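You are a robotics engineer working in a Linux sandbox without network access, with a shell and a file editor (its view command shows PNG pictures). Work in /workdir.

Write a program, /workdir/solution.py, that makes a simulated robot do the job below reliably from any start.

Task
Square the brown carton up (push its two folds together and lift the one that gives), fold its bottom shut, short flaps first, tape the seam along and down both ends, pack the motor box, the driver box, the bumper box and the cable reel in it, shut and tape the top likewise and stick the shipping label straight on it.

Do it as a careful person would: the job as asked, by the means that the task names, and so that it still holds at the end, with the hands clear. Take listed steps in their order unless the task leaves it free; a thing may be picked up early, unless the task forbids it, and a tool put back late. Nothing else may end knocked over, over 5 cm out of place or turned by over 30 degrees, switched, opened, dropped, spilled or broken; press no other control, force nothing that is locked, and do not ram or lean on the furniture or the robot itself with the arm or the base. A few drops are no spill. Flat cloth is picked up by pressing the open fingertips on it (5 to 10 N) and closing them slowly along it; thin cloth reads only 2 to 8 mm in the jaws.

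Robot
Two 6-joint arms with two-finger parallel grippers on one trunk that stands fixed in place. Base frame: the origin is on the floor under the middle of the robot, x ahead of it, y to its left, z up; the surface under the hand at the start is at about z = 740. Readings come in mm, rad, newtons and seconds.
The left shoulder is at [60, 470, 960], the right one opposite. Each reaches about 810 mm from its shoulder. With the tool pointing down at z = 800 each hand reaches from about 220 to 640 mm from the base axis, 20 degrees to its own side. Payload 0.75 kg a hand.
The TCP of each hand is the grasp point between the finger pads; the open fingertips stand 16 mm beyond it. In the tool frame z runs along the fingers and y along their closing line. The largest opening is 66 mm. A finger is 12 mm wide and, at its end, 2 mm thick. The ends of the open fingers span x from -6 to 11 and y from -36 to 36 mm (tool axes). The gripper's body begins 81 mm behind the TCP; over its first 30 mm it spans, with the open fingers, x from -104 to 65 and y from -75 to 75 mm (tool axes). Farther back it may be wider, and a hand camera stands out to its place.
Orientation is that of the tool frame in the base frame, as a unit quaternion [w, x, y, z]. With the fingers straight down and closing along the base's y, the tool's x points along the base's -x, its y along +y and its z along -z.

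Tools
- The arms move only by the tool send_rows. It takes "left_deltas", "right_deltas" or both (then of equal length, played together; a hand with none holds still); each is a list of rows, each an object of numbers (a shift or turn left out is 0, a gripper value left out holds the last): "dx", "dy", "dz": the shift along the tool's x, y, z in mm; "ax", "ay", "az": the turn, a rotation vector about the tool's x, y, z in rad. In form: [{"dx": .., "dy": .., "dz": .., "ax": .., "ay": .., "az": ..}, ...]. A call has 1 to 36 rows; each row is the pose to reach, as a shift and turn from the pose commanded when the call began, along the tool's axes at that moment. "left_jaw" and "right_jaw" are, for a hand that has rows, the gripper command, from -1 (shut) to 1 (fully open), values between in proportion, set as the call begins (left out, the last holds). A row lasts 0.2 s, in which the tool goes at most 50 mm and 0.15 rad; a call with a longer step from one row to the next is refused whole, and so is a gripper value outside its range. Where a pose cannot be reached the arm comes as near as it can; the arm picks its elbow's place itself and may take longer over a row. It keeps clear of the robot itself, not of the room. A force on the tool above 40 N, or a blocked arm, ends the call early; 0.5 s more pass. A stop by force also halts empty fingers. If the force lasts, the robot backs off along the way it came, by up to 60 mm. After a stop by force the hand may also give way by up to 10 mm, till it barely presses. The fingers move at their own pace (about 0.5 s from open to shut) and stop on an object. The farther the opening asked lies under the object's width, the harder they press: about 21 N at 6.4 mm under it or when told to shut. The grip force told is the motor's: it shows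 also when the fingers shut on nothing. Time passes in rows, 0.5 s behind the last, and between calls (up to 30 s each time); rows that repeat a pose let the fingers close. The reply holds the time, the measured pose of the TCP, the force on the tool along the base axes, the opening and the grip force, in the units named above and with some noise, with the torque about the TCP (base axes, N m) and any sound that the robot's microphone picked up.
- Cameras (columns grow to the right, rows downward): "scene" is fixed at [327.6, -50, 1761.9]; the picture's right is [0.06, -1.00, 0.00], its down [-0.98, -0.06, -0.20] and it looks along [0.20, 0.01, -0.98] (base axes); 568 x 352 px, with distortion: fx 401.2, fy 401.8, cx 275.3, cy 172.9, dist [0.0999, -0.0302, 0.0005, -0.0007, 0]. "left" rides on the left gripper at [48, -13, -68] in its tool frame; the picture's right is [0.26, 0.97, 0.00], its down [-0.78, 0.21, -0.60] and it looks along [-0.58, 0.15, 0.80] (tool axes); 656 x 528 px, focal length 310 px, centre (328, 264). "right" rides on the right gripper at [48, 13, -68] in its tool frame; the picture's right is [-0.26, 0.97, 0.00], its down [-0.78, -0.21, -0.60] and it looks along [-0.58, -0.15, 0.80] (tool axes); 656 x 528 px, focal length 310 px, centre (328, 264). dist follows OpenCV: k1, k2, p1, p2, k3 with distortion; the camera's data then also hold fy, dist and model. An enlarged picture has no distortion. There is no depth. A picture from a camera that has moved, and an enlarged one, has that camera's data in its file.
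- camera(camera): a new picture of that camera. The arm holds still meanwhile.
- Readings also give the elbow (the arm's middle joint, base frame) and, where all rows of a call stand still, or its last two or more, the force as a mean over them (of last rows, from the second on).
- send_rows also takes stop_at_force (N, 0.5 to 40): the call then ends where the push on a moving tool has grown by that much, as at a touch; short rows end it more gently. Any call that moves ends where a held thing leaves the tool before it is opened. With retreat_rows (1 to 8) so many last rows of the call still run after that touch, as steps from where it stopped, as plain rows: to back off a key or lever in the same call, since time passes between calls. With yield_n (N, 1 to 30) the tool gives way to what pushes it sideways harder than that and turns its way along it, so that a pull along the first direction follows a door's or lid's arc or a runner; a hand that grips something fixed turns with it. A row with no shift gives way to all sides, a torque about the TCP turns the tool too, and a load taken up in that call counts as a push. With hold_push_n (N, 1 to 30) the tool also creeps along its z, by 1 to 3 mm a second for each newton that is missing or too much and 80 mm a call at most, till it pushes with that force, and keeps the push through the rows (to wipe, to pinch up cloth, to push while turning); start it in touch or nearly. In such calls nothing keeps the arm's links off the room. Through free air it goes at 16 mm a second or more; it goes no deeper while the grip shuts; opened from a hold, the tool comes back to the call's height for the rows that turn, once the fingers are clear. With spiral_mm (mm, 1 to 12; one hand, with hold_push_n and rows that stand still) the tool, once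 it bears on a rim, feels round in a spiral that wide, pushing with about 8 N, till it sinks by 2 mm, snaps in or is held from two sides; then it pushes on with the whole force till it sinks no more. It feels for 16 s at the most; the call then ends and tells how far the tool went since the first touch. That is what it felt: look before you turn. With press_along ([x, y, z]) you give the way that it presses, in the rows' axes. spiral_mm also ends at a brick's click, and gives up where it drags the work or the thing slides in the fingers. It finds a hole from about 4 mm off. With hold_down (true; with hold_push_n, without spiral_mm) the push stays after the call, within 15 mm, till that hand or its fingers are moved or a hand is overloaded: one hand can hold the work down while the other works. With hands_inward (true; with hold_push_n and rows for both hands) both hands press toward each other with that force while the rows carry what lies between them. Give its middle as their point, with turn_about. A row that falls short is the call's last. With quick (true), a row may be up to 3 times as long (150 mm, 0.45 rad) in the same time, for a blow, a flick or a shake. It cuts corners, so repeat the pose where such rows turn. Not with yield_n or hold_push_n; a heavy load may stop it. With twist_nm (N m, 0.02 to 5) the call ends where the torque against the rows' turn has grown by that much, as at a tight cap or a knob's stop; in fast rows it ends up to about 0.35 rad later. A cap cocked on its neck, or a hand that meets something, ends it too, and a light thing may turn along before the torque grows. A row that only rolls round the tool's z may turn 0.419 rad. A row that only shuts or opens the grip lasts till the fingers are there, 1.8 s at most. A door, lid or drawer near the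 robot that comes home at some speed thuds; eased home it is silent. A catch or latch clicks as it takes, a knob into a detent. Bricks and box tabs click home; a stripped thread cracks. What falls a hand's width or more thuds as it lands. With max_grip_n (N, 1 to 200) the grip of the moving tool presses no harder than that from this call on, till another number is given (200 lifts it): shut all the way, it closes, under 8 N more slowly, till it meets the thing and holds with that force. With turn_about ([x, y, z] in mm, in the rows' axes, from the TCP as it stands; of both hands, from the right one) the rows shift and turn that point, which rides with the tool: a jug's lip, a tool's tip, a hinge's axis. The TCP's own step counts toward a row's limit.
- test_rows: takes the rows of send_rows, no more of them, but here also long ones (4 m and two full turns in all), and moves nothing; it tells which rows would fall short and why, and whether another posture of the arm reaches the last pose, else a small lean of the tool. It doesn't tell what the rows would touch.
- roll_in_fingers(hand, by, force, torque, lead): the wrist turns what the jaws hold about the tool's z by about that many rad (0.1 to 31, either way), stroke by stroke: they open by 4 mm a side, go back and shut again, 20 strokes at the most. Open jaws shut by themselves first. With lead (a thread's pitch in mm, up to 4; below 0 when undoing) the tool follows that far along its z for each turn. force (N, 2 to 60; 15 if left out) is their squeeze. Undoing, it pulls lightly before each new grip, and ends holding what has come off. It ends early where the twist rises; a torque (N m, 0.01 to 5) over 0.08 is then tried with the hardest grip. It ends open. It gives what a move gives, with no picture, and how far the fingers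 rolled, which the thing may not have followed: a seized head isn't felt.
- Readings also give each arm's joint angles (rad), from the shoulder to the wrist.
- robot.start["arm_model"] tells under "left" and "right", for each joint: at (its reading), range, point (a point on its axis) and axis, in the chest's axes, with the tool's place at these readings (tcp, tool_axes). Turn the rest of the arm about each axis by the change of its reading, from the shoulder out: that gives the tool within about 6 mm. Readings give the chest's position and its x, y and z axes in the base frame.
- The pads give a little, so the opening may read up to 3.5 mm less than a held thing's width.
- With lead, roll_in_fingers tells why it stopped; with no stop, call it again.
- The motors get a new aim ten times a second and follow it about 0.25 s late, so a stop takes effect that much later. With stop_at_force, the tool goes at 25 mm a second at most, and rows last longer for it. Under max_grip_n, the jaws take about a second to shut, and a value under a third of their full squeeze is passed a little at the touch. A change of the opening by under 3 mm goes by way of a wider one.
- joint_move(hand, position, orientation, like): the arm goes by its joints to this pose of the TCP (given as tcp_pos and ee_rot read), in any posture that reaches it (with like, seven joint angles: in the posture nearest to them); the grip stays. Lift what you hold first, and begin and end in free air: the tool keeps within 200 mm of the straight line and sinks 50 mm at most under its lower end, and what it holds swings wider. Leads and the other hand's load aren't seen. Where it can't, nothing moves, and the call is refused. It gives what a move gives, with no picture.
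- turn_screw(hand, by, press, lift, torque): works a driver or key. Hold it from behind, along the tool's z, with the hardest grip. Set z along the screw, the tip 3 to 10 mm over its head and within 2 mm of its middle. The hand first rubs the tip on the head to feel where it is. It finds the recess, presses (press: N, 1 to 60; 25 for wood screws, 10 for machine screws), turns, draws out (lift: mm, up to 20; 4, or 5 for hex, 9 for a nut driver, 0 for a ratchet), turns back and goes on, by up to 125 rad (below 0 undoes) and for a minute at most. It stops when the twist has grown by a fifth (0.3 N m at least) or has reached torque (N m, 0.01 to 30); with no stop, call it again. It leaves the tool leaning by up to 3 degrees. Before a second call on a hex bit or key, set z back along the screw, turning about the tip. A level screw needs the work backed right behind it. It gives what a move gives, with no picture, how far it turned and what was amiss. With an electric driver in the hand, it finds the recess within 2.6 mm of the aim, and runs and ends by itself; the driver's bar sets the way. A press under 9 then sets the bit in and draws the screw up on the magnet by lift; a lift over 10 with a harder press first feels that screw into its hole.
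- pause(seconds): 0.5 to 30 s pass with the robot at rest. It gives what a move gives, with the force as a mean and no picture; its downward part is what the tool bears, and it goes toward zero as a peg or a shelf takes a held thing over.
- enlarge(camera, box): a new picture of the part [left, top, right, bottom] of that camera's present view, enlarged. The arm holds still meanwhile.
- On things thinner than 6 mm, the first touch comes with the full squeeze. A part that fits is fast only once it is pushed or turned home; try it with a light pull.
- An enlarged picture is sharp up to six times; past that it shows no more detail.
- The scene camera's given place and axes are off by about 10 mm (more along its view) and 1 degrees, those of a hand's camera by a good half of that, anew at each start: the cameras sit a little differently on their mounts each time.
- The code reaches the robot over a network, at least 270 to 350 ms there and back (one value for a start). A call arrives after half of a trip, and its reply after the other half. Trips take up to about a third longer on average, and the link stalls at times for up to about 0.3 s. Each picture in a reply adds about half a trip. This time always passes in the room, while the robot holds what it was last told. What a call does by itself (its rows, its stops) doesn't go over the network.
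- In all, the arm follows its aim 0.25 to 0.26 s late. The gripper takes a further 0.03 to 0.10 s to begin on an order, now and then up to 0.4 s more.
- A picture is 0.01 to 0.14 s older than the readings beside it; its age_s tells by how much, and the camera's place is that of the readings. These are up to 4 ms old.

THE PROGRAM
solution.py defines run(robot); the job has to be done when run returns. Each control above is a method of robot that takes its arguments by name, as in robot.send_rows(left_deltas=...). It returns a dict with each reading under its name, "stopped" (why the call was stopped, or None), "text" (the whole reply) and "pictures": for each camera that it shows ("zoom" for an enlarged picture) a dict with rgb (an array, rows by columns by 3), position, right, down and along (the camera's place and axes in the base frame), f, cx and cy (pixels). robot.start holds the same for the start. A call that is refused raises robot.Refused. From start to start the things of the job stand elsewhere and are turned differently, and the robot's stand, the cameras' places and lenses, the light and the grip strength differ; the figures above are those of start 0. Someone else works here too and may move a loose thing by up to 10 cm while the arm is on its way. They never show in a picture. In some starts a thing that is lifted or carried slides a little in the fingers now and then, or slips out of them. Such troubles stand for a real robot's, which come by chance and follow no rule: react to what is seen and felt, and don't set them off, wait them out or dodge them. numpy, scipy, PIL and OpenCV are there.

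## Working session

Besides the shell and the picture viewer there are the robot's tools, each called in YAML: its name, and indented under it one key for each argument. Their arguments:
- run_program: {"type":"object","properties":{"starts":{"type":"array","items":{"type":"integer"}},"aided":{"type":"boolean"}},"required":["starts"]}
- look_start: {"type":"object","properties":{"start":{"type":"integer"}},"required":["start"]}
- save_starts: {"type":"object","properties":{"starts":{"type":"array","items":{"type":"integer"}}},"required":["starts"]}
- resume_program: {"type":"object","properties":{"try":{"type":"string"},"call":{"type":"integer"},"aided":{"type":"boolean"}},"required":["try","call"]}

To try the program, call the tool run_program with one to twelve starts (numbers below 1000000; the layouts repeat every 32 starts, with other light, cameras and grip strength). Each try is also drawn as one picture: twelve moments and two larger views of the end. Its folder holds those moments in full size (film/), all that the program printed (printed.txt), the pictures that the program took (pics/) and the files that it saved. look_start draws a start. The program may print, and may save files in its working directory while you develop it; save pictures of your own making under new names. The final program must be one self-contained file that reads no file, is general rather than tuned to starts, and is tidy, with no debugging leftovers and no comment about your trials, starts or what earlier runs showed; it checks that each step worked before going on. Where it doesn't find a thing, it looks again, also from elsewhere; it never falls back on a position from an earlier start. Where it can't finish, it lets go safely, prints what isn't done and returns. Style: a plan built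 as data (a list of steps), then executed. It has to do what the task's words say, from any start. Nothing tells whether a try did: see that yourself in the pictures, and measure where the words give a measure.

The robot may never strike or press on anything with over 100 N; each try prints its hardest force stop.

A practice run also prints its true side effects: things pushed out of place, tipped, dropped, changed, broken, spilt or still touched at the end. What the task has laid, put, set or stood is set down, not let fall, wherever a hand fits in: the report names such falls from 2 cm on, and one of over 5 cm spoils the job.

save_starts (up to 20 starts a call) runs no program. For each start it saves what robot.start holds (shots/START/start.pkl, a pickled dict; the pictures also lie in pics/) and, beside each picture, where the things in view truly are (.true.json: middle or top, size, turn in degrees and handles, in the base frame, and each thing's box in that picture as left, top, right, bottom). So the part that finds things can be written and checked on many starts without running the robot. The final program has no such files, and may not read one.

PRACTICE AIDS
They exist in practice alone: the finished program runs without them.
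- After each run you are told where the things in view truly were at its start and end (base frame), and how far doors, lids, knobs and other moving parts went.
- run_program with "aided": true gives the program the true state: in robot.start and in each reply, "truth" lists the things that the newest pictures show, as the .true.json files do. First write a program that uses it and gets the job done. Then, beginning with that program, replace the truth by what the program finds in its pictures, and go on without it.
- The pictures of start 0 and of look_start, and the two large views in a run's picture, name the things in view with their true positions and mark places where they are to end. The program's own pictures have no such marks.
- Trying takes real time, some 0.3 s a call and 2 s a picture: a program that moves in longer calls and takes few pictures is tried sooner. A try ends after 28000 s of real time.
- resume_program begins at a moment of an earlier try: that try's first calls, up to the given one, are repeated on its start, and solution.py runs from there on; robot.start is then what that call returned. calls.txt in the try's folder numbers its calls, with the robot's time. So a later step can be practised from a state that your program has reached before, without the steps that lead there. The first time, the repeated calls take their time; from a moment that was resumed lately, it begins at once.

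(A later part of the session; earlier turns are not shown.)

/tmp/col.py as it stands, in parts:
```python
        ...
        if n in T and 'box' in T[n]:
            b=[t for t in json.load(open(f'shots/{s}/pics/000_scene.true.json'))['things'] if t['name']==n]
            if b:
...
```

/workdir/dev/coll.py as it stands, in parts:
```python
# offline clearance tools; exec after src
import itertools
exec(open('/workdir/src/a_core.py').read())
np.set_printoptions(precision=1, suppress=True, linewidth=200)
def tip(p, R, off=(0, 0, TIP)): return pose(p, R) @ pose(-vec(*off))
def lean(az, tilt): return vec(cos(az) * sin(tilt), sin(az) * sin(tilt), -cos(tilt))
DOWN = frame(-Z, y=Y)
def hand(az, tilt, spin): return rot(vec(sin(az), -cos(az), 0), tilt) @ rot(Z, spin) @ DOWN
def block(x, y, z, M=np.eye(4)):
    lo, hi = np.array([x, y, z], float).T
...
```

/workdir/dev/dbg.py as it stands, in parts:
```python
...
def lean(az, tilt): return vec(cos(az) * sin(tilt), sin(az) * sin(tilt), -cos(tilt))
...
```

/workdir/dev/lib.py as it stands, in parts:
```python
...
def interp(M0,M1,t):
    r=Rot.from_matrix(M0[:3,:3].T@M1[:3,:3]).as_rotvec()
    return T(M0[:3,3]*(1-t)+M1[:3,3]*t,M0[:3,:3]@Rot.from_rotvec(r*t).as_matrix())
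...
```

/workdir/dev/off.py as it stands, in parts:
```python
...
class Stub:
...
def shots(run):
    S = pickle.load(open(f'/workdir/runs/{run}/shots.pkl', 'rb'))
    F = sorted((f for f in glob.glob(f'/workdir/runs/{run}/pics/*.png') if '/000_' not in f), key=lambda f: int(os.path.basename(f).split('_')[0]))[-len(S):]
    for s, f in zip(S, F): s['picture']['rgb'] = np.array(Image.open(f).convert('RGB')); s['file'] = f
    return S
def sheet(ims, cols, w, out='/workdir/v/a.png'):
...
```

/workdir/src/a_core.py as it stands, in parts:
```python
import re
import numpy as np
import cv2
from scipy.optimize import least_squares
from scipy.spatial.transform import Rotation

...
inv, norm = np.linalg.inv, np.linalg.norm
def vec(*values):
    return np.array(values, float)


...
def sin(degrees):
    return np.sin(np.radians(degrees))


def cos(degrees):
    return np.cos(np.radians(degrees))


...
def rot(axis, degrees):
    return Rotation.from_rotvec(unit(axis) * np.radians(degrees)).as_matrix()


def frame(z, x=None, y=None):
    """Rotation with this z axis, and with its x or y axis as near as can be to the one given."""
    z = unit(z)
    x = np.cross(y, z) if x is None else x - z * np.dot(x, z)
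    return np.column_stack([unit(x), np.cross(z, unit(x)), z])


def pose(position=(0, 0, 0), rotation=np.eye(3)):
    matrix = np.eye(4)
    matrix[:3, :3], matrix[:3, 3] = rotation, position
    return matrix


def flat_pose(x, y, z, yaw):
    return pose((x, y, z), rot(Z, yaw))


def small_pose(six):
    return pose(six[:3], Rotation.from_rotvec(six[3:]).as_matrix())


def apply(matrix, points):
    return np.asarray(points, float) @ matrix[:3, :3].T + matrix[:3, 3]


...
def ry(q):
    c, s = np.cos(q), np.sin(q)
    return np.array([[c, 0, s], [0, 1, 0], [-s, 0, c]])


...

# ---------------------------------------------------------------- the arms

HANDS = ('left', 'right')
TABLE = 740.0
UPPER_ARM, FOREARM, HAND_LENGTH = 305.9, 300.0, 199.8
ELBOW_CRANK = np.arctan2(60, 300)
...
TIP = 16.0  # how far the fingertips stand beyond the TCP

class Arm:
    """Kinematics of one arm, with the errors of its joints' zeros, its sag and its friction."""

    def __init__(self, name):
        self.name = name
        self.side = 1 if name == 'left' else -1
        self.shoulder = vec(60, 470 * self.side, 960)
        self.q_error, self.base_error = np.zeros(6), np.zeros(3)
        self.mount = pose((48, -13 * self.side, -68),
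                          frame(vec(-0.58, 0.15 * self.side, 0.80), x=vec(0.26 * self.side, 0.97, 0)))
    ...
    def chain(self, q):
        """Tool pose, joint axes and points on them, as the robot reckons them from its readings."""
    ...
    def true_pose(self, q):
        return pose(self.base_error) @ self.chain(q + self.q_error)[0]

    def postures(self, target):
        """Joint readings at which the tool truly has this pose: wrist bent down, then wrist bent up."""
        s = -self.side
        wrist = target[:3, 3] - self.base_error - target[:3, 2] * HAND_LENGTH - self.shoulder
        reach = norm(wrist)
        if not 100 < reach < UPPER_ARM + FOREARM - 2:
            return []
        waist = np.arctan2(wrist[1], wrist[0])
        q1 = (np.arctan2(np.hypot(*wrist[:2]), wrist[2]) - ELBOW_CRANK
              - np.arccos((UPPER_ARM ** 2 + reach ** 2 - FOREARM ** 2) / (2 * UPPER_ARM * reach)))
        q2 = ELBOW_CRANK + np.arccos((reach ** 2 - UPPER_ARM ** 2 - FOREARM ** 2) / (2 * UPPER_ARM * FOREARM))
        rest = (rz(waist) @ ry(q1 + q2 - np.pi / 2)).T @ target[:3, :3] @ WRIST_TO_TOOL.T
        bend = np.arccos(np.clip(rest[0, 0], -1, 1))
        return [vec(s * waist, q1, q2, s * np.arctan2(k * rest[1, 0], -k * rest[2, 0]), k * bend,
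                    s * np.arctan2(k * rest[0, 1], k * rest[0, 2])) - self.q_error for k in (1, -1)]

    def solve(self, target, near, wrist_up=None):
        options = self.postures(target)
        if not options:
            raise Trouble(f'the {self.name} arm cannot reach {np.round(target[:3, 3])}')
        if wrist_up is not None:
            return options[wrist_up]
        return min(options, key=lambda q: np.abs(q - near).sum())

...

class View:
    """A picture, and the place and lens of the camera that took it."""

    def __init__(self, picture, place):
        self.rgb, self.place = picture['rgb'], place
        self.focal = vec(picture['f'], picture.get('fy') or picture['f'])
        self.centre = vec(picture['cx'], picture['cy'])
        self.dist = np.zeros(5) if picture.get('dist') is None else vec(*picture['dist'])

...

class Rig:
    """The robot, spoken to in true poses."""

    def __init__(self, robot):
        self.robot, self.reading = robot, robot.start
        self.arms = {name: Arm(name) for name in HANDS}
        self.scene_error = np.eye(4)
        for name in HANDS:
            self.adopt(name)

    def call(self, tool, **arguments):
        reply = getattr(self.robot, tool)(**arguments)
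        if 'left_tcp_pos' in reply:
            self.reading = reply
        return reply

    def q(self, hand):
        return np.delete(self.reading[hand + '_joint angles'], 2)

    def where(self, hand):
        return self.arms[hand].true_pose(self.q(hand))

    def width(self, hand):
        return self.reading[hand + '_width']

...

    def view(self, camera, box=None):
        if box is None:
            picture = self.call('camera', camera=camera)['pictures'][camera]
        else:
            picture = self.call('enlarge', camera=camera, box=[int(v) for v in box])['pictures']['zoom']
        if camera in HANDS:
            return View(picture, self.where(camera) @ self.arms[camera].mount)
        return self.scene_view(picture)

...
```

View /workdir/v/a.png

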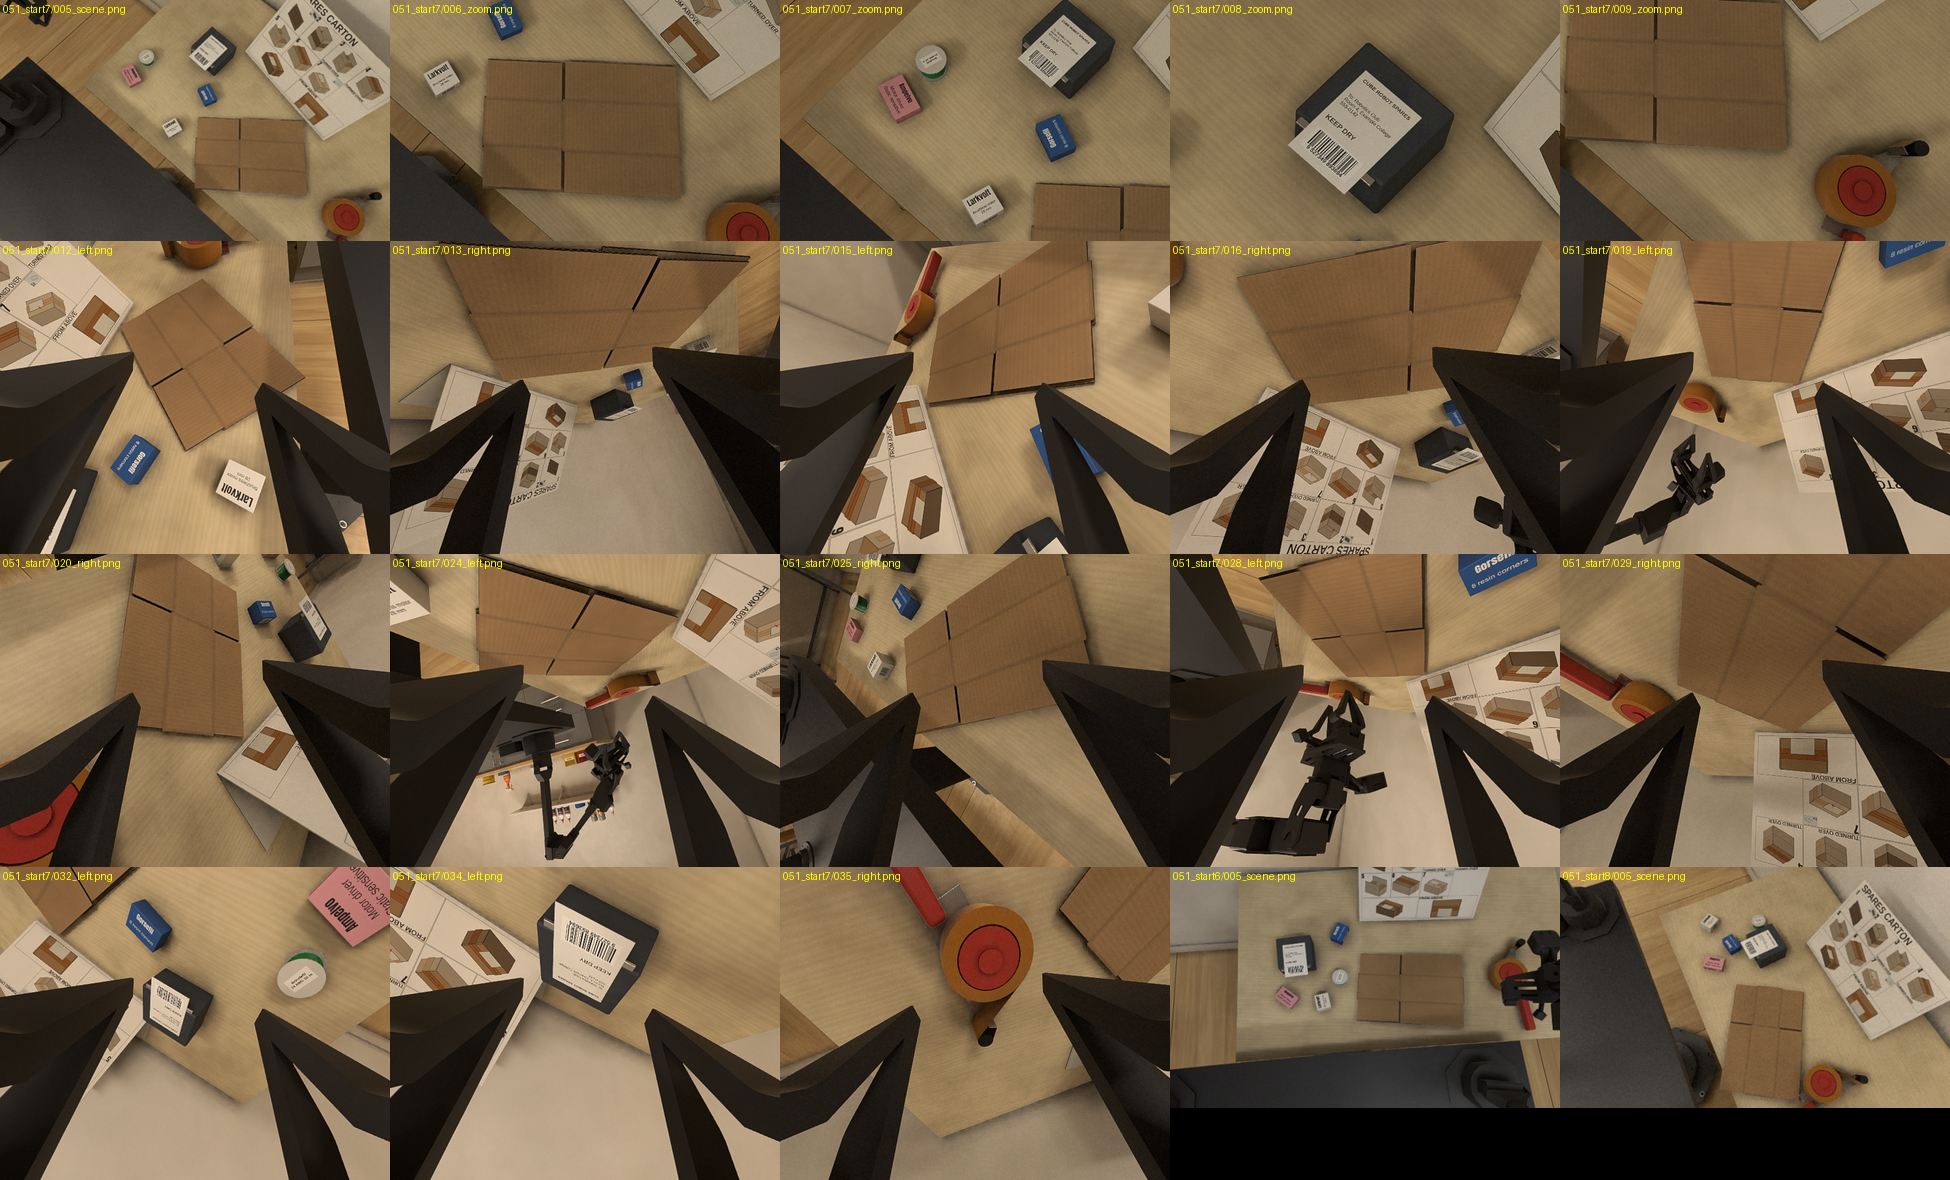

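```bash
cd /workdir && echo "if os.path.exists('/workdir/v/a.png'): os.remove('/workdir/v/a.png')" >> dev/off.py && sed -i "s/if t\['name'\]==n\]/if t['name']==n and 'box' in t]/" /tmp/col.py && python3 /tmp/col.py
```

```text
table_abs 32 [ 0.14 -0.29  4.89] [ 0.1  -0.34  4.76] [ 0.17 -0.25  5.03]
table_sd 32 [0.01 0.02 0.1 ] [0.01 0.01 0.08] [0.01 0.02 0.11]
carton 32 [ 0.12 -0.11 -0.42] [ 0.11 -0.12 -0.48] [ 0.13 -0.1  -0.34]
motor box 18 [-0.08  0.19  0.21] [-0.08  0.19  0.07] [-0.07  0.2   0.29]
driver box 7 [ 0.22  0.28 -0.23] [ 0.17  0.27 -0.67] [ 0.25  0.28 -0.17]
hub 7 [ 0.95  0.08 -1.09] [ 0.25  0.05 -1.39] [ 0.98  0.14 -1.02]
bumper box 18 [-0.42  0.6  -0.52] [-0.46  0.58 -0.64] [-0.39  0.64 -0.41]
shipping label 14 [-0.08  0.19  0.25] [-0.09  0.19  0.17] [-0.08  0.2   0.28]
cable reel 9 [-0.08  0.18  0.15] [-0.09  0.17  0.1 ] [-0.07  0.19  0.28]
```

View /workdir/v/a.png

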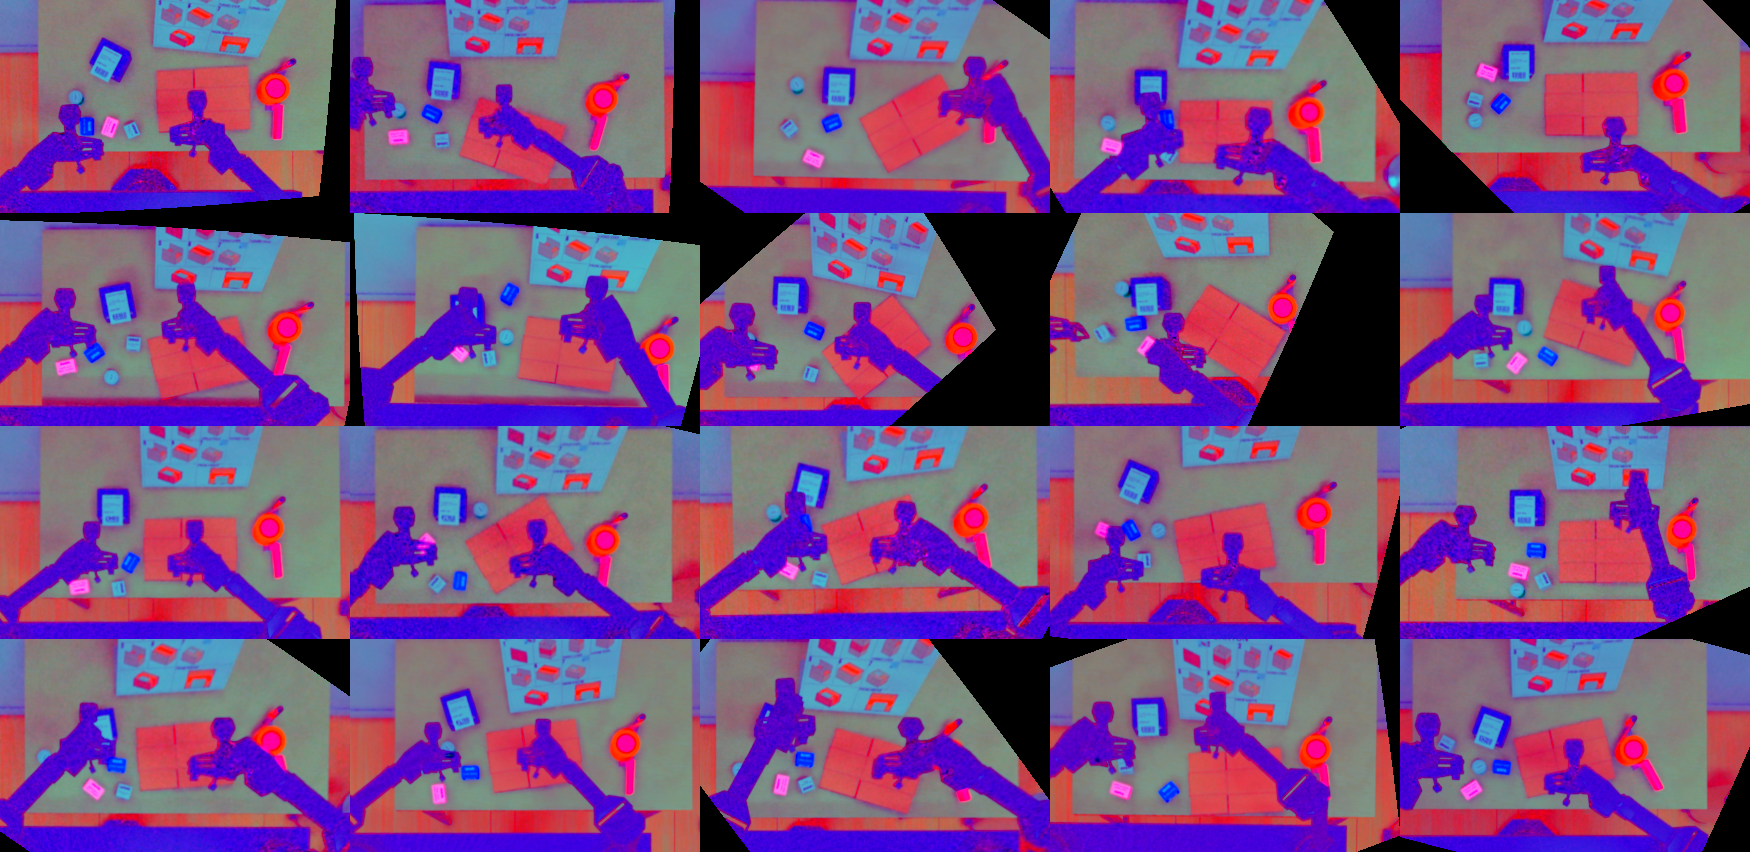

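```bash
cd /workdir && python3 - <<'E'
s=open('src/a_core.py').read()
a=s.index("# ---------------------------------------------------------------- the arms"); v=s.index("class View:"); r=s.index("class Rig:")
open('dev/old_core.py','w').write(s)
open('src/a_core.py','w').write(s[:a].replace("import re\nimport numpy as np\nimport cv2\nfrom scipy.optimize import least_squares\n","import itertools\nimport re\nfrom collections import namedtuple\nfrom functools import lru_cache\n\nimport cv2\nimport numpy as np\n"))
open('src/c_arm.py','w').write(s[a:v].replace("TABLE = 740.0\n",""))
rig=s[r:]; rig=rig[:rig.index("    def view(")]
rig=rig.replace("        self.scene_error = np.eye(4)\n","        self.scene_error = np.eye(4)\n        self.table_tones = {}\n")
rig+='''    def camera_place(self, view):
        if view.camera == 'scene':
            return view.told @ self.scene_error
        arm = self.arms[view.camera]
        return arm.true_pose(view.q[view.camera]) @ arm.mount

    def develop(self, view):
        """Work out where a picture was taken, what colours it shows and what the robot hides in it."""
        view.place = self.camera_place(view)
        if view.camera in self.table_tones:
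            view.sort_colours(self.table_tones[view.camera])
            view.mask_out([part for hand, arm in self.arms.items()
                           for part in arm.parts(view.q[hand], view.widths[hand])[:2 if hand == view.camera else None]])
        return view

    def view(self, camera, box=None):
        if box is None:
            picture = self.call('camera', camera=camera)['pictures'][camera]
        else:
            picture = self.call('enlarge', camera=camera, box=[int(v) for v in box])['pictures']['zoom']
        return self.develop(View(camera, picture, {hand: self.q(hand) for hand in HANDS},
                                 {hand: self.width(hand) for hand in HANDS}))


'''
open('src/e_rig.py','w').write("# ---------------------------------------------------------------- the robot\n\n"+rig)
s=open('src/c_arm.py').read()
s=s.replace('''class Arm:
''','''def lean(azimuth, tilt):
    """A direction that is tilted from straight down toward an azimuth."""
    return vec(cos(azimuth) * sin(tilt), sin(azimuth) * sin(tilt), -cos(tilt))


def attitude(azimuth=0, tilt=0, spin=0):
    """The fingers straight down, spun about the vertical, then tilted toward an azimuth."""
    return rot(vec(sin(azimuth), -cos(azimuth), 0), tilt) @ rot(Z, spin) @ frame(-Z, y=Y)


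def tip(point, rotation, spot=(0, 0, TIP)):
    """The tool pose that has a spot of the fingers, by default their very end, at this point."""
    return pose(point, rotation) @ pose(-vec(*spot))


class Arm:
''')
s=s.replace('''    def postures(self''','''    def hand_parts(self, width):
        """Corners of the two fingers, the rail, both cameras and the wrist, in the tool frame."""
        fingers = [np.array([(x * breadth, side * (width / 2 + y * depth), z)
                             for z, breadth, depth in ((TIP, 6, 2), (-52, 30, 32), (-70, 30, 32))
                             for x in (-1, 1) for y in (0, 1)]) for side in (1, -1)]
        blocks = [((-20, 20), (-76, 76), (-96, -70)), ((36, 65), vec(-14, 14) - 13 * self.side, (-94, -68)),
                  ((-115, -45), (-26, 26), (-135, -90)), ((-45, 26), (-32, 32), (-220, -96))]
        return fingers + [corners(block(*spans)) for spans in blocks]

    def parts(self, q, width):
        """Corners of the parts of the hand, of the forearm and of the upper arm."""
        tool, _, points = self.chain(q + self.q_error)
        links = [corners(block((-32, 32), (-32, 32), (-20, norm(b - a) + 20), pose(a, frame(b - a, x=Z + X / 100))))
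                 for a, b in (points[2:4], points[1:3])]
        return [self.base_error + part for part in [apply(tool, part) for part in self.hand_parts(width)] + links]

    def postures(self''')
open('src/c_arm.py','w').write(s)
E
cat > src/b_shapes.py <<'E'
# ---------------------------------------------------------------- the shapes of things

Solid = namedtuple('Solid', 'place half sides')  # a prism: a block with 4 sides, a drum with more
TABLE = 740.0


def block(x, y, z, place=np.eye(4)):
    low, high = np.array([x, y, z], float).T
    return Solid(place @ pose((low + high) / 2), np.abs(high - low) / 2, 4)


def drum(x, y, radius, z):
    return block((x - radius, x + radius), (y - radius, y + radius), z)._replace(sides=32)


def moved(place, solids):
    return [solid._replace(place=place @ solid.place) for solid in solids]


@lru_cache
def unit_prism(sides):
    """Corners, face normals and edges (two corners and two faces each, the upright ones last)."""
    k = np.arange(sides)
    after, angles = (k + 1) % sides, 360 * k / sides
    ring = np.column_stack([cos(angles - 180 / sides), sin(angles - 180 / sides), 0 * k]) / cos(180 / sides)
    normals = np.vstack([np.column_stack([cos(angles), sin(angles), 0 * k]), -Z, Z])
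    edges = np.hstack([[k, after, k, 0 * k + sides], [k + sides, after + sides, k, 0 * k + sides + 1],
                       [after, after + sides, k, after]])
    return np.vstack([ring - Z, ring + Z]), normals, edges


def corners(solid):
    return apply(solid.place, unit_prism(solid.sides)[0] * solid.half)


def within(solid, points):
    return (points - solid.place[:3, 3]) @ solid.place[:3, :3]


def clearance(points, solids):
    """The least distance from these points to these solids; below 0 where one is inside."""
    least = np.inf
    for solid in solids:
        local = within(solid, points)
        out = np.abs(local) - solid.half
        if solid.sides > 4:
            out = np.column_stack([np.hypot(local[:, 0], local[:, 1]) - solid.half[0], out[:, 2]])
        least = min(least, np.min(norm(np.maximum(out, 0), axis=1) + np.minimum(out.max(1), 0)))
    return least


def carton_shape(walls, *flaps):
    """x runs to the short wall that lies uppermost in the flat carton, y to the long one that does, z to the top.

    walls is 0 when flat and 90 when square; the flaps (bottom, then top; each at +x, +y, -x, -y) are shut at 90.
    """
    across, outward = vec(-cos(walls), sin(walls), 0), vec(sin(walls), cos(walls), 0)
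    solids = []
    for side, (middle, out) in enumerate([(110 * X, outward), (75 * across, Y), (-110 * X, -outward), (-75 * across, -Y)]):
        wall = pose(middle + 2 * out, np.column_stack([out, vec(-out[1], out[0], 0), Z]))
        length, height = (110, 48) if side % 2 else (75, 44)
        solids.append(block((-2, 2), (-length, length), (-height, height), wall))
        for end, angle in zip((-1, 1), flaps[side::4]):
            hinge = wall @ pose(end * height * Z, ry(-end * np.radians(angle)))
            solids.append(block((-2, 2), (3 - length, length - 3), (0, end * 76), hinge))
    return solids


ROLLER = vec(105, -61, 0)


def gun_shape():
    """From the middle of the roll, x runs toward the nose and z along the roll's axis."""
    return [drum(0, 0, 54, (-24, 24)), drum(0, 0, 36, (-24, 26)), block((-190, -60), (-37, -15), (-15, 15)),
            drum(*ROLLER[:2], 12, (-24, 24))]


def box_shape(length, width, height):
    return [block((-length / 2, length / 2), (-width / 2, width / 2), (-height / 2, height / 2))]


def reel_shape(length, width, height):
    top = height / 2
    return [drum(0, 0, width / 2, (top - 2, top)), drum(0, 0, width / 2, (-top, 2 - top)),
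            drum(0, 0, length / 2 - 4, (2 - top, top - 2))]


def label_shape():
    """x runs along the label, away from the end that stands over the feeder's edge."""
    return box_shape(114, 76, 0.2)


def feeder_shape():
    """In the frame of the label that lies on it."""
    return [block((-33, 85), (-60, 60), (-75, -1))]


def leaflet_shape():
    """From the middle of its foot, it leans back along x."""
    return [block((0, 328), (-210, 210), (-2, 0), pose(rotation=rot(Y, -54)))]


class Thing:
    """Something on the table: its colours, its shape, and its place and form as last seen."""

    def __init__(self, name, colours, shape, form=(), height=0, yaws=range(-90, 90, 10)):
        self.name, self.colours, self.shape, self.form = name, colours.split(), shape, vec(*form)
        self.place, self.yaws = pose((450, 0, TABLE + height)), yaws

    @property
    def middle(self):
        return self.place[:3, 3]

    def solids(self):
        return moved(self.place, self.shape(*self.form))


E
cat > src/d_sight.py <<'E'
# ---------------------------------------------------------------- pictures

# Logarithms of red over green, blue over green and brightness, less those of the table.
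COLOURS = dict(table=(0, 0, -0.1), brown=(0.12, -0.11, -0.5), white=(-0.08, 0.19, 0.1), pink=(0.24, 0.28, -0.3),
               blue=(-0.55, 0.7, -0.7), red=(0.9, 0.08, -1.1), orange=(0.36, -0.55, -0.6), green=(-0.7, 0, -0.7),
               dark=(-0.1, 0.22, -1.5))


def sample(image, pixels, outside=None):
    """The image's values at a table of pixels."""
    border = dict(borderMode=cv2.BORDER_REPLICATE) if outside is None else dict(borderValue=(outside,) * 3)
    return cv2.remap(np.float32(image), np.float32(np.clip(pixels, -9, 9999)), None, cv2.INTER_LINEAR, **border)


def painted(shape, point_sets):
    """A mask of the convex hulls of these sets of pixels."""
    mask = np.zeros(shape, np.uint8)
    for points in point_sets:
        cv2.fillConvexPoly(mask, cv2.convexHull(np.int32(np.clip(points, -3e4, 3e4) * 8)), 1, shift=3)
    return mask


def grown(mask, pixels):
    return cv2.dilate(np.uint8(mask), np.ones((2 * pixels + 1,) * 2, np.uint8))


class View:
    """A picture, the lens and place of the camera that took it, and how the arms stood."""

    def __init__(self, camera, picture, q, widths):
        self.camera, self.q, self.widths = camera, q, widths
        self.place = self.told = pose(picture['position'], frame(vec(*picture['along']), x=vec(*picture['right'])))
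        self.focal = vec(picture['f'], picture.get('fy') or picture['f'])
        self.centre = vec(picture['cx'], picture['cy']) - 0.5
        self.dist = None if picture.get('dist') is None else vec(*picture['dist'])
        red, green, blue = cv2.split(np.log(cv2.GaussianBlur(np.float32(picture['rgb']), (0, 0), 0.8) + 4))
        self.tones, self.shape = np.dstack([red - green, blue - green, green]), green.shape
        self.shades = np.sqrt(cv2.GaussianBlur(np.float32(picture['rgb']), (0, 0), 0.7) / 128)
        self.colours = self.hidden = None

    def distort(self, plain):
        if self.dist is None:
            return plain
        k1, k2, p1, p2, k3 = self.dist
        x, y = plain[..., 0], plain[..., 1]
        r = np.minimum(x * x + y * y, 2)
        gain = 1 + r * (k1 + r * (k2 + r * k3))
        return np.stack([x * gain + 2 * p1 * x * y + p2 * (r + 2 * x * x),
                         y * gain + 2 * p2 * x * y + p1 * (r + 2 * y * y)], -1)

    def pixels(self, points):
        local = (points - self.place[:3, 3]) @ self.place[:3, :3]
        return self.centre + self.focal * self.distort(local[..., :2] / np.maximum(local[..., 2:], 1.0))

    def tones_at(self, points):
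        tones = sample(self.tones, self.pixels(points)[None], np.nan)[0]
        return tones[np.isfinite(tones[:, 0])]

    def sort_colours(self, table):
        """Name each pixel's colour. The exposure changes, so the table's brightness is brought up to date."""
        bare = norm(self.tones[..., :2] - table[:2], axis=2) < 0.04
        if bare.mean() > 0.03:
            table[2] = np.percentile(self.tones[bare, 2], 65)
        weighed = np.float32((self.tones - table) * (1, 0.8, 0.15))
        self.colours = np.argmin([np.square(weighed - np.float32(vec(*colour) * (1, 0.8, 0.15))).sum(2)
                                  for colour in COLOURS.values()], 0)

    def coloured(self, *names):
        return np.isin(self.colours, [list(COLOURS).index(name) for name in names])

    def mask_out(self, parts):
        ahead = [part for part in parts if np.median((part - self.place[:3, 3]) @ self.place[:3, 2]) > 20]
        near = grown(painted(self.shape, map(self.pixels, ahead)), 30 if self.camera in HANDS else 12)
        black = cv2.morphologyEx(np.uint8(self.coloured('dark')) & near, cv2.MORPH_OPEN, np.ones((5, 5), np.uint8))
        self.hidden = grown(cv2.morphologyEx(black, cv2.MORPH_CLOSE, np.ones((9, 9), np.uint8)), 3)

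    def on_level(self, points, z):
        """Where the lines of sight through these points meet a level plane."""
        eye = self.place[:3, 3]
        return eye + (points - eye) * ((z - eye[2]) / np.minimum(points[..., 2:] - eye[2], -1))


def grid(low, high, step, z):
    x, y = np.meshgrid(np.arange(low[0], high[0], step), np.arange(low[1], high[1], step))
    return np.dstack([x, y, 0 * x + z])


def spot(view, thing, radius, yaws, others=()):
    """Put the thing where, within a radius and turned by one of the yaws, its outline best covers its colours.

    Returns how well it does, up to 1. What other solids cover does not count as its colour.
    """
    z, solids = thing.middle[2], thing.solids()
    size = max(norm(view.on_level(corners(solid), z) - thing.middle, axis=1).max() for solid in solids)
    step = max(1.5, size / 50)
    half, rim = int(1.2 * size / step) + 8, 4
    reach = half + int(radius / step)
    points = grid(thing.middle - reach * step, thing.middle + (reach + 0.5) * step, step, z)
    taken = painted(view.shape, [view.pixels(corners(solid)) for solid in others])
    own = np.where(view.hidden | grown(taken, 2), 0.3, view.coloured(*thing.colours))
    own, best = sample(own, view.pixels(points), 0.3), (-1, thing.place)
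    for yaw in yaws:
        turn = flat_pose(*thing.middle, yaw) @ pose(-thing.middle)
        inside = painted((2 * half + 1,) * 2, [(view.on_level(corners(solid), z) - thing.middle)[:, :2] / step + half
                                               for solid in moved(turn, solids)])
        around = grown(inside, rim) - inside
        scores = cv2.matchTemplate(own, np.float32(inside / inside.sum() - around / around.sum()), cv2.TM_CCORR)
        _, score, _, (column, row) = cv2.minMaxLoc(scores)
        if score > best[0]:
            best = score, pose(points[row + half, column + half] - thing.middle) @ turn @ thing.place
    thing.place = best[1]
    return best[0]


def outline(view, solids, others, spacing=7):
    """Points on the edges in view: the solid that each belongs to, its place in it, and the edge's normal in the picture."""
    eye, rows = view.place[:3, 3], []
    for index, solid in enumerate(solids):
        ends, normals, (a, b, one, other) = unit_prism(solid.sides)
        facing = normals @ (within(solid, eye) / solid.half) > 1
        smooth = (solid.sides > 4) & (other < solid.sides)
        shown = np.where(smooth, facing[one] ^ facing[other], facing[one] | facing[other])
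        a, b = ends[a[shown]] * solid.half, ends[b[shown]] * solid.half
        first, last = (ray / norm(ray, axis=1, keepdims=True) for ray in (a - within(solid, eye), b - within(solid, eye)))
        run = np.cumsum(np.append(0, norm(first - last, axis=1) * view.focal[0]))
        edge, share = np.divmod(np.interp(np.arange(spacing / 2, run[-1], spacing), run, np.arange(len(run))), 1)
        a, b = a[np.int32(edge)], b[np.int32(edge)]
        local = a + (b - a) * share[:, None]
        rows.append(np.column_stack([0 * edge + index, local, apply(solid.place, local),
                                     apply(solid.place, local + (b - a) / 100)]))
    rows = np.vstack(rows)
    index, points = np.int32(rows[:, 0]), rows[:, 4:7]
    pixels = view.pixels(points)
    along = view.pixels(rows[:, 7:]) - pixels
    keep = np.all((pixels > 3) & (pixels < vec(*view.shape[::-1]) - 4), 1)
    keep[keep] = view.hidden[tuple(np.int32(pixels[keep].T[::-1]))] == 0
    for number, solid in enumerate([*solids, *others]):
        normals = unit_prism(solid.sides)[1] / (solid.half + 0.3)
        start = within(solid, points) @ normals.T
        slope = normals @ within(solid, eye) - start + 1e-12
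        crossing = (1 - start) / slope
        keep &= (index == number) | (np.where(slope < 0, crossing, 0).max(1, initial=0)
                                     > np.where(slope > 0, crossing, 1).min(1, initial=1))
    return index[keep], rows[keep, 1:4], along[keep, ::-1] * (1, -1) / norm(along[keep], axis=1, keepdims=True)


class Edges:
    """The edges that a picture shows within reach of those of a thing: of its colours, or of any kind."""

    def __init__(self, view, thing, reach, by_colour, others):
        solids = thing.solids()
        self.view, self.thing = view, thing
        self.index, self.local, self.normals = outline(view, solids, others)
        self.pixels = view.pixels(self.points(solids))
        self.offsets = self.weights = np.zeros((0, 2 * reach + 1))
        if not len(self.index):
            return
        steps = np.arange(-reach - 4, reach + 5)
        lines = self.pixels[:, None] + self.normals[:, None] * steps[:, None]
        strip = [lines + self.normals[:, None, ::-1] * (k, -k) for k in (-2.5, -1.2, 0, 1.2, 2.5)]
        if by_colour:
            inside = sample(painted(view.shape, [view.pixels(corners(solid)) for solid in solids]), lines)
            own = cv2.GaussianBlur(np.float32(view.coloured(*thing.colours)), (0, 0), 1.5)
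            profile = np.mean([sample(own, line) for line in strip], 0)
            strength = (profile[:, 6:] - profile[:, :-6]) * np.round(inside[:, [reach + 6]] - inside[:, [reach + 2]])
            faint, clear = 0.4, 0.8
        else:
            profile = np.mean([sample(view.shades, line) for line in strip], 0)
            change = profile[:, 4:-2] - profile[:, 2:-4]
            strength = norm(2.5 * change - 1.5 * change.mean(2, keepdims=True), axis=2)
            faint, clear = 0.025, 0.08
        before, here, after = strength[:, :-2], strength[:, 1:-1], strength[:, 2:]
        peak = (here > before) & (here >= after) & (sample(view.hidden, lines[:, 4:-4], 1) == 0)
        self.offsets = steps[4:-4] + peak * (after - before) / np.maximum(4 * here - 2 * before - 2 * after, 1e-6)
        self.weights = peak * np.clip((here - faint) / (clear - faint), 0, 1)

    def points(self, solids):
        places = np.array([solid.place for solid in solids])[self.index]
        return np.einsum('nij,nj->ni', places[:, :3, :3], self.local) + places[:, :3, 3]

    def shifts(self, solids):
        return np.sum((self.view.pixels(self.points(solids)) - self.pixels) * self.normals, 1)


COARSE, FINE = ((14, True), (6, False), (3, False)), ((8, False), (4, False))


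def adjust(sightings, change, spread, rounds=COARSE, others=()):
    """Find the numbers, likely to lie within spread, with which change() brings the things' edges onto the pictures'.

    Returns the share of the edge points of each sighting (view, thing) that the picture bears out.
    """
    things = list(dict.fromkeys(thing for _, thing in sightings))
    axes = np.diag(spread)[np.asarray(spread) > 0]
    value = np.zeros(len(axes))

    def shifts(trial):
        change(trial @ axes)
        solids = {thing: thing.solids() for thing in things}
        return np.concatenate([edges.shifts(solids[edges.thing]) for edges in found])

    for reach, by_colour in rounds:
        found = [Edges(view, thing, reach, by_colour,
                       [*others, *(solid for other in things if other is not thing for solid in other.solids())])
                 for view, thing in sightings]
        offsets, weights = np.vstack([edges.offsets for edges in found]), np.vstack([edges.weights for edges in found])
        slopes = np.column_stack([shifts(value + 1e-4 * axis) * 1e4 for axis in np.eye(len(axes))])
        step = np.zeros(len(axes))
        for blur in np.geomspace(0.6 * reach, max(0.7, reach / 8), 12):
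            pull = weights * np.exp(-0.5 * ((offsets - (slopes @ step)[:, None]) / blur) ** 2)
            total = pull.sum(1) + 1e-9
            weighed = slopes.T * (total / (total + 0.2) / (2 + blur ** 2))
            step = np.linalg.solve(weighed @ slopes + np.eye(len(axes)), weighed @ ((pull * offsets).sum(1) / total) - value)
        value += step
        misses = np.abs(offsets - shifts(value)[:, None])
    borne = np.any((weights > 0.2) & (misses < 1.3), 1)
    return [part.sum() / max(len(part), 12) for part in np.split(borne, np.cumsum([len(e.index) for e in found])[:-1])]


def refine(thing, views, spread=(10, 10, 0, 0, 0, 0.1), form_spread=0, rounds=COARSE, others=()):
    """Fit a thing's place (shifts in mm, turns in rad) and form to these pictures."""
    place, form = thing.place, thing.form

    def change(numbers):
        thing.place = pose(place[:3, 3]) @ small_pose(numbers[:6]) @ pose(rotation=place[:3, :3])
        thing.form = form + numbers[6:]

    return np.mean(adjust([(view, thing) for view in views], change, [*spread, *(0 * form + form_spread)], rounds, others))


E
cat >> dev/off.py <<'E'
def mkview(rig, s):
    r = s['reading']; v = View(s['camera'], s['picture'], {h: np.delete(r[h + '_joint angles'], 2) for h in HANDS}, {h: r[h + '_width'] for h in HANDS}); v.rgb = s['picture']['rgb']; v.truth = {t['name']: t for t in s.get('truth') or []}
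    return rig.develop(v)
PAL = np.uint8([(200, 200, 150), (130, 80, 30), (255, 255, 255), (255, 120, 200), (0, 80, 255), (255, 0, 0), (255, 140, 0), (0, 200, 0), (0, 0, 0)])
def labels(v): return np.uint8(PAL[v.colours] * (1 - .5 * v.hidden[..., None]) + v.hidden[..., None] * (0, 60, 60))
def draw(v, ts, k=2, crop=None):
    im = cv2.resize(v.rgb, None, fx=k, fy=k, interpolation=cv2.INTER_CUBIC); P = []
    for t in ts:
        e = Edges(v, t, 2, False, [s for o in ts if o is not t for s in o.solids()]); P += list(e.pixels)
        for p, ok in zip(e.pixels, np.any((e.weights > .2) & (abs(e.offsets) < 1.3), 1)): cv2.circle(im, tuple(np.int32(np.round((p + .5) * k - .5))), 1 if crop else 2, (0, 255, 0) if ok else (255, 0, 255), -1)
    if crop and P:
        c = (np.min(P, 0) + np.max(P, 0)) / 2 * k; r = int(np.ptp(P, axis=0).max() * k * .6); im = cv2.getRectSubPix(im, (2 * r, 2 * r), tuple(np.round(c) + .5))
    return im
E
cat > /tmp/t1.py <<'E'
exec(open('dev/off.py').read())
np.set_printoptions(precision=2)
ims=[]
for st in (7,11,18):
    rig=Rig(Stub(start(st))); V=[mkview(rig,s) for s in shots(f'051_start{st}')]
    g=grid((330,-560),(720,300),8,TABLE).reshape(-1,3); f=V[0].tones_at(g); rig.table_tones['scene']=np.median(f[f[:,2]>np.percentile(f[:,2],40)],0); rig.develop(V[0])
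    g=grid((200,-700),(800,450),10,TABLE); bare=g[cv2.erode(np.uint8(sample(V[0].coloured('table'),V[0].pixels(g),0)>.9),np.ones((7,7)))>0]
    for c in ('scene',)+HANDS:
        o=[]
        for v in V:
            if v.camera==c:
                f=v.tones_at(bare); o.append(np.median(f[f[:,2]>4.2],0))
        print(st,c,np.array(o).T.round(2).tolist().__repr__()[:0],*np.array(o).T); rig.table_tones[c]=np.median(o,0)
    for i in (0,2,6,7,12,15,17): t=time.time(); ims.append(labels(rig.develop(V[i])))
print(time.time()-t)
sheet(ims,7,270)
E
python3 /tmp/t1.py
```

```text
7 scene  [0.14 0.15 0.16 0.16 0.16] [-0.33 -0.33 -0.33 -0.34 -0.33] [4.95 4.83 4.82 4.77 4.79]
7 left  [0.18 0.18 0.19 0.18 0.18 0.18 0.19] [-0.35 -0.35 -0.35 -0.35 -0.35 -0.35 -0.36] [5.02 4.99 4.96 5.   5.01 5.   4.94]
7 right  [0.18 0.18 0.18 0.18 0.18 0.18] [-0.34 -0.34 -0.34 -0.34 -0.34 -0.35] [4.85 4.95 4.86 4.82 4.9  4.9 ]
11 scene  [0.02 0.02 0.02 0.02 0.02] [-0.21 -0.21 -0.21 -0.21 -0.21] [4.96 4.82 4.8  4.77 4.81]
11 left  [0.09 0.09 0.09 0.08 0.09 0.09 0.1 ] [-0.22 -0.21 -0.22 -0.19 -0.2  -0.21 -0.24] [4.94 5.1  4.97 5.   4.91 4.97 4.83]
11 right  [0.08 0.09 0.08 0.09 0.09 0.09] [-0.19 -0.23 -0.2  -0.22 -0.23 -0.24] [4.87 4.84 4.89 4.99 4.96 4.87]
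18 scene  [0.17 0.17 0.17 0.18 0.18] [-0.33 -0.33 -0.34 -0.34 -0.34] [5.05 5.02 4.95 4.86 4.87]
18 left  [0.11 0.12 0.12 0.12 0.11 0.12 0.12] [-0.28 -0.28 -0.29 -0.27 -0.27 -0.29 -0.31] [5.09 5.08 5.14 5.01 5.18 5.   4.92]
18 right  [0.13 0.13 0.13 0.13 0.09 0.13] [-0.28 -0.28 -0.28 -0.27 -0.18 -0.29] [5.08 5.04 4.99 5.07 5.05 5.04]
0.1159677505493164
```

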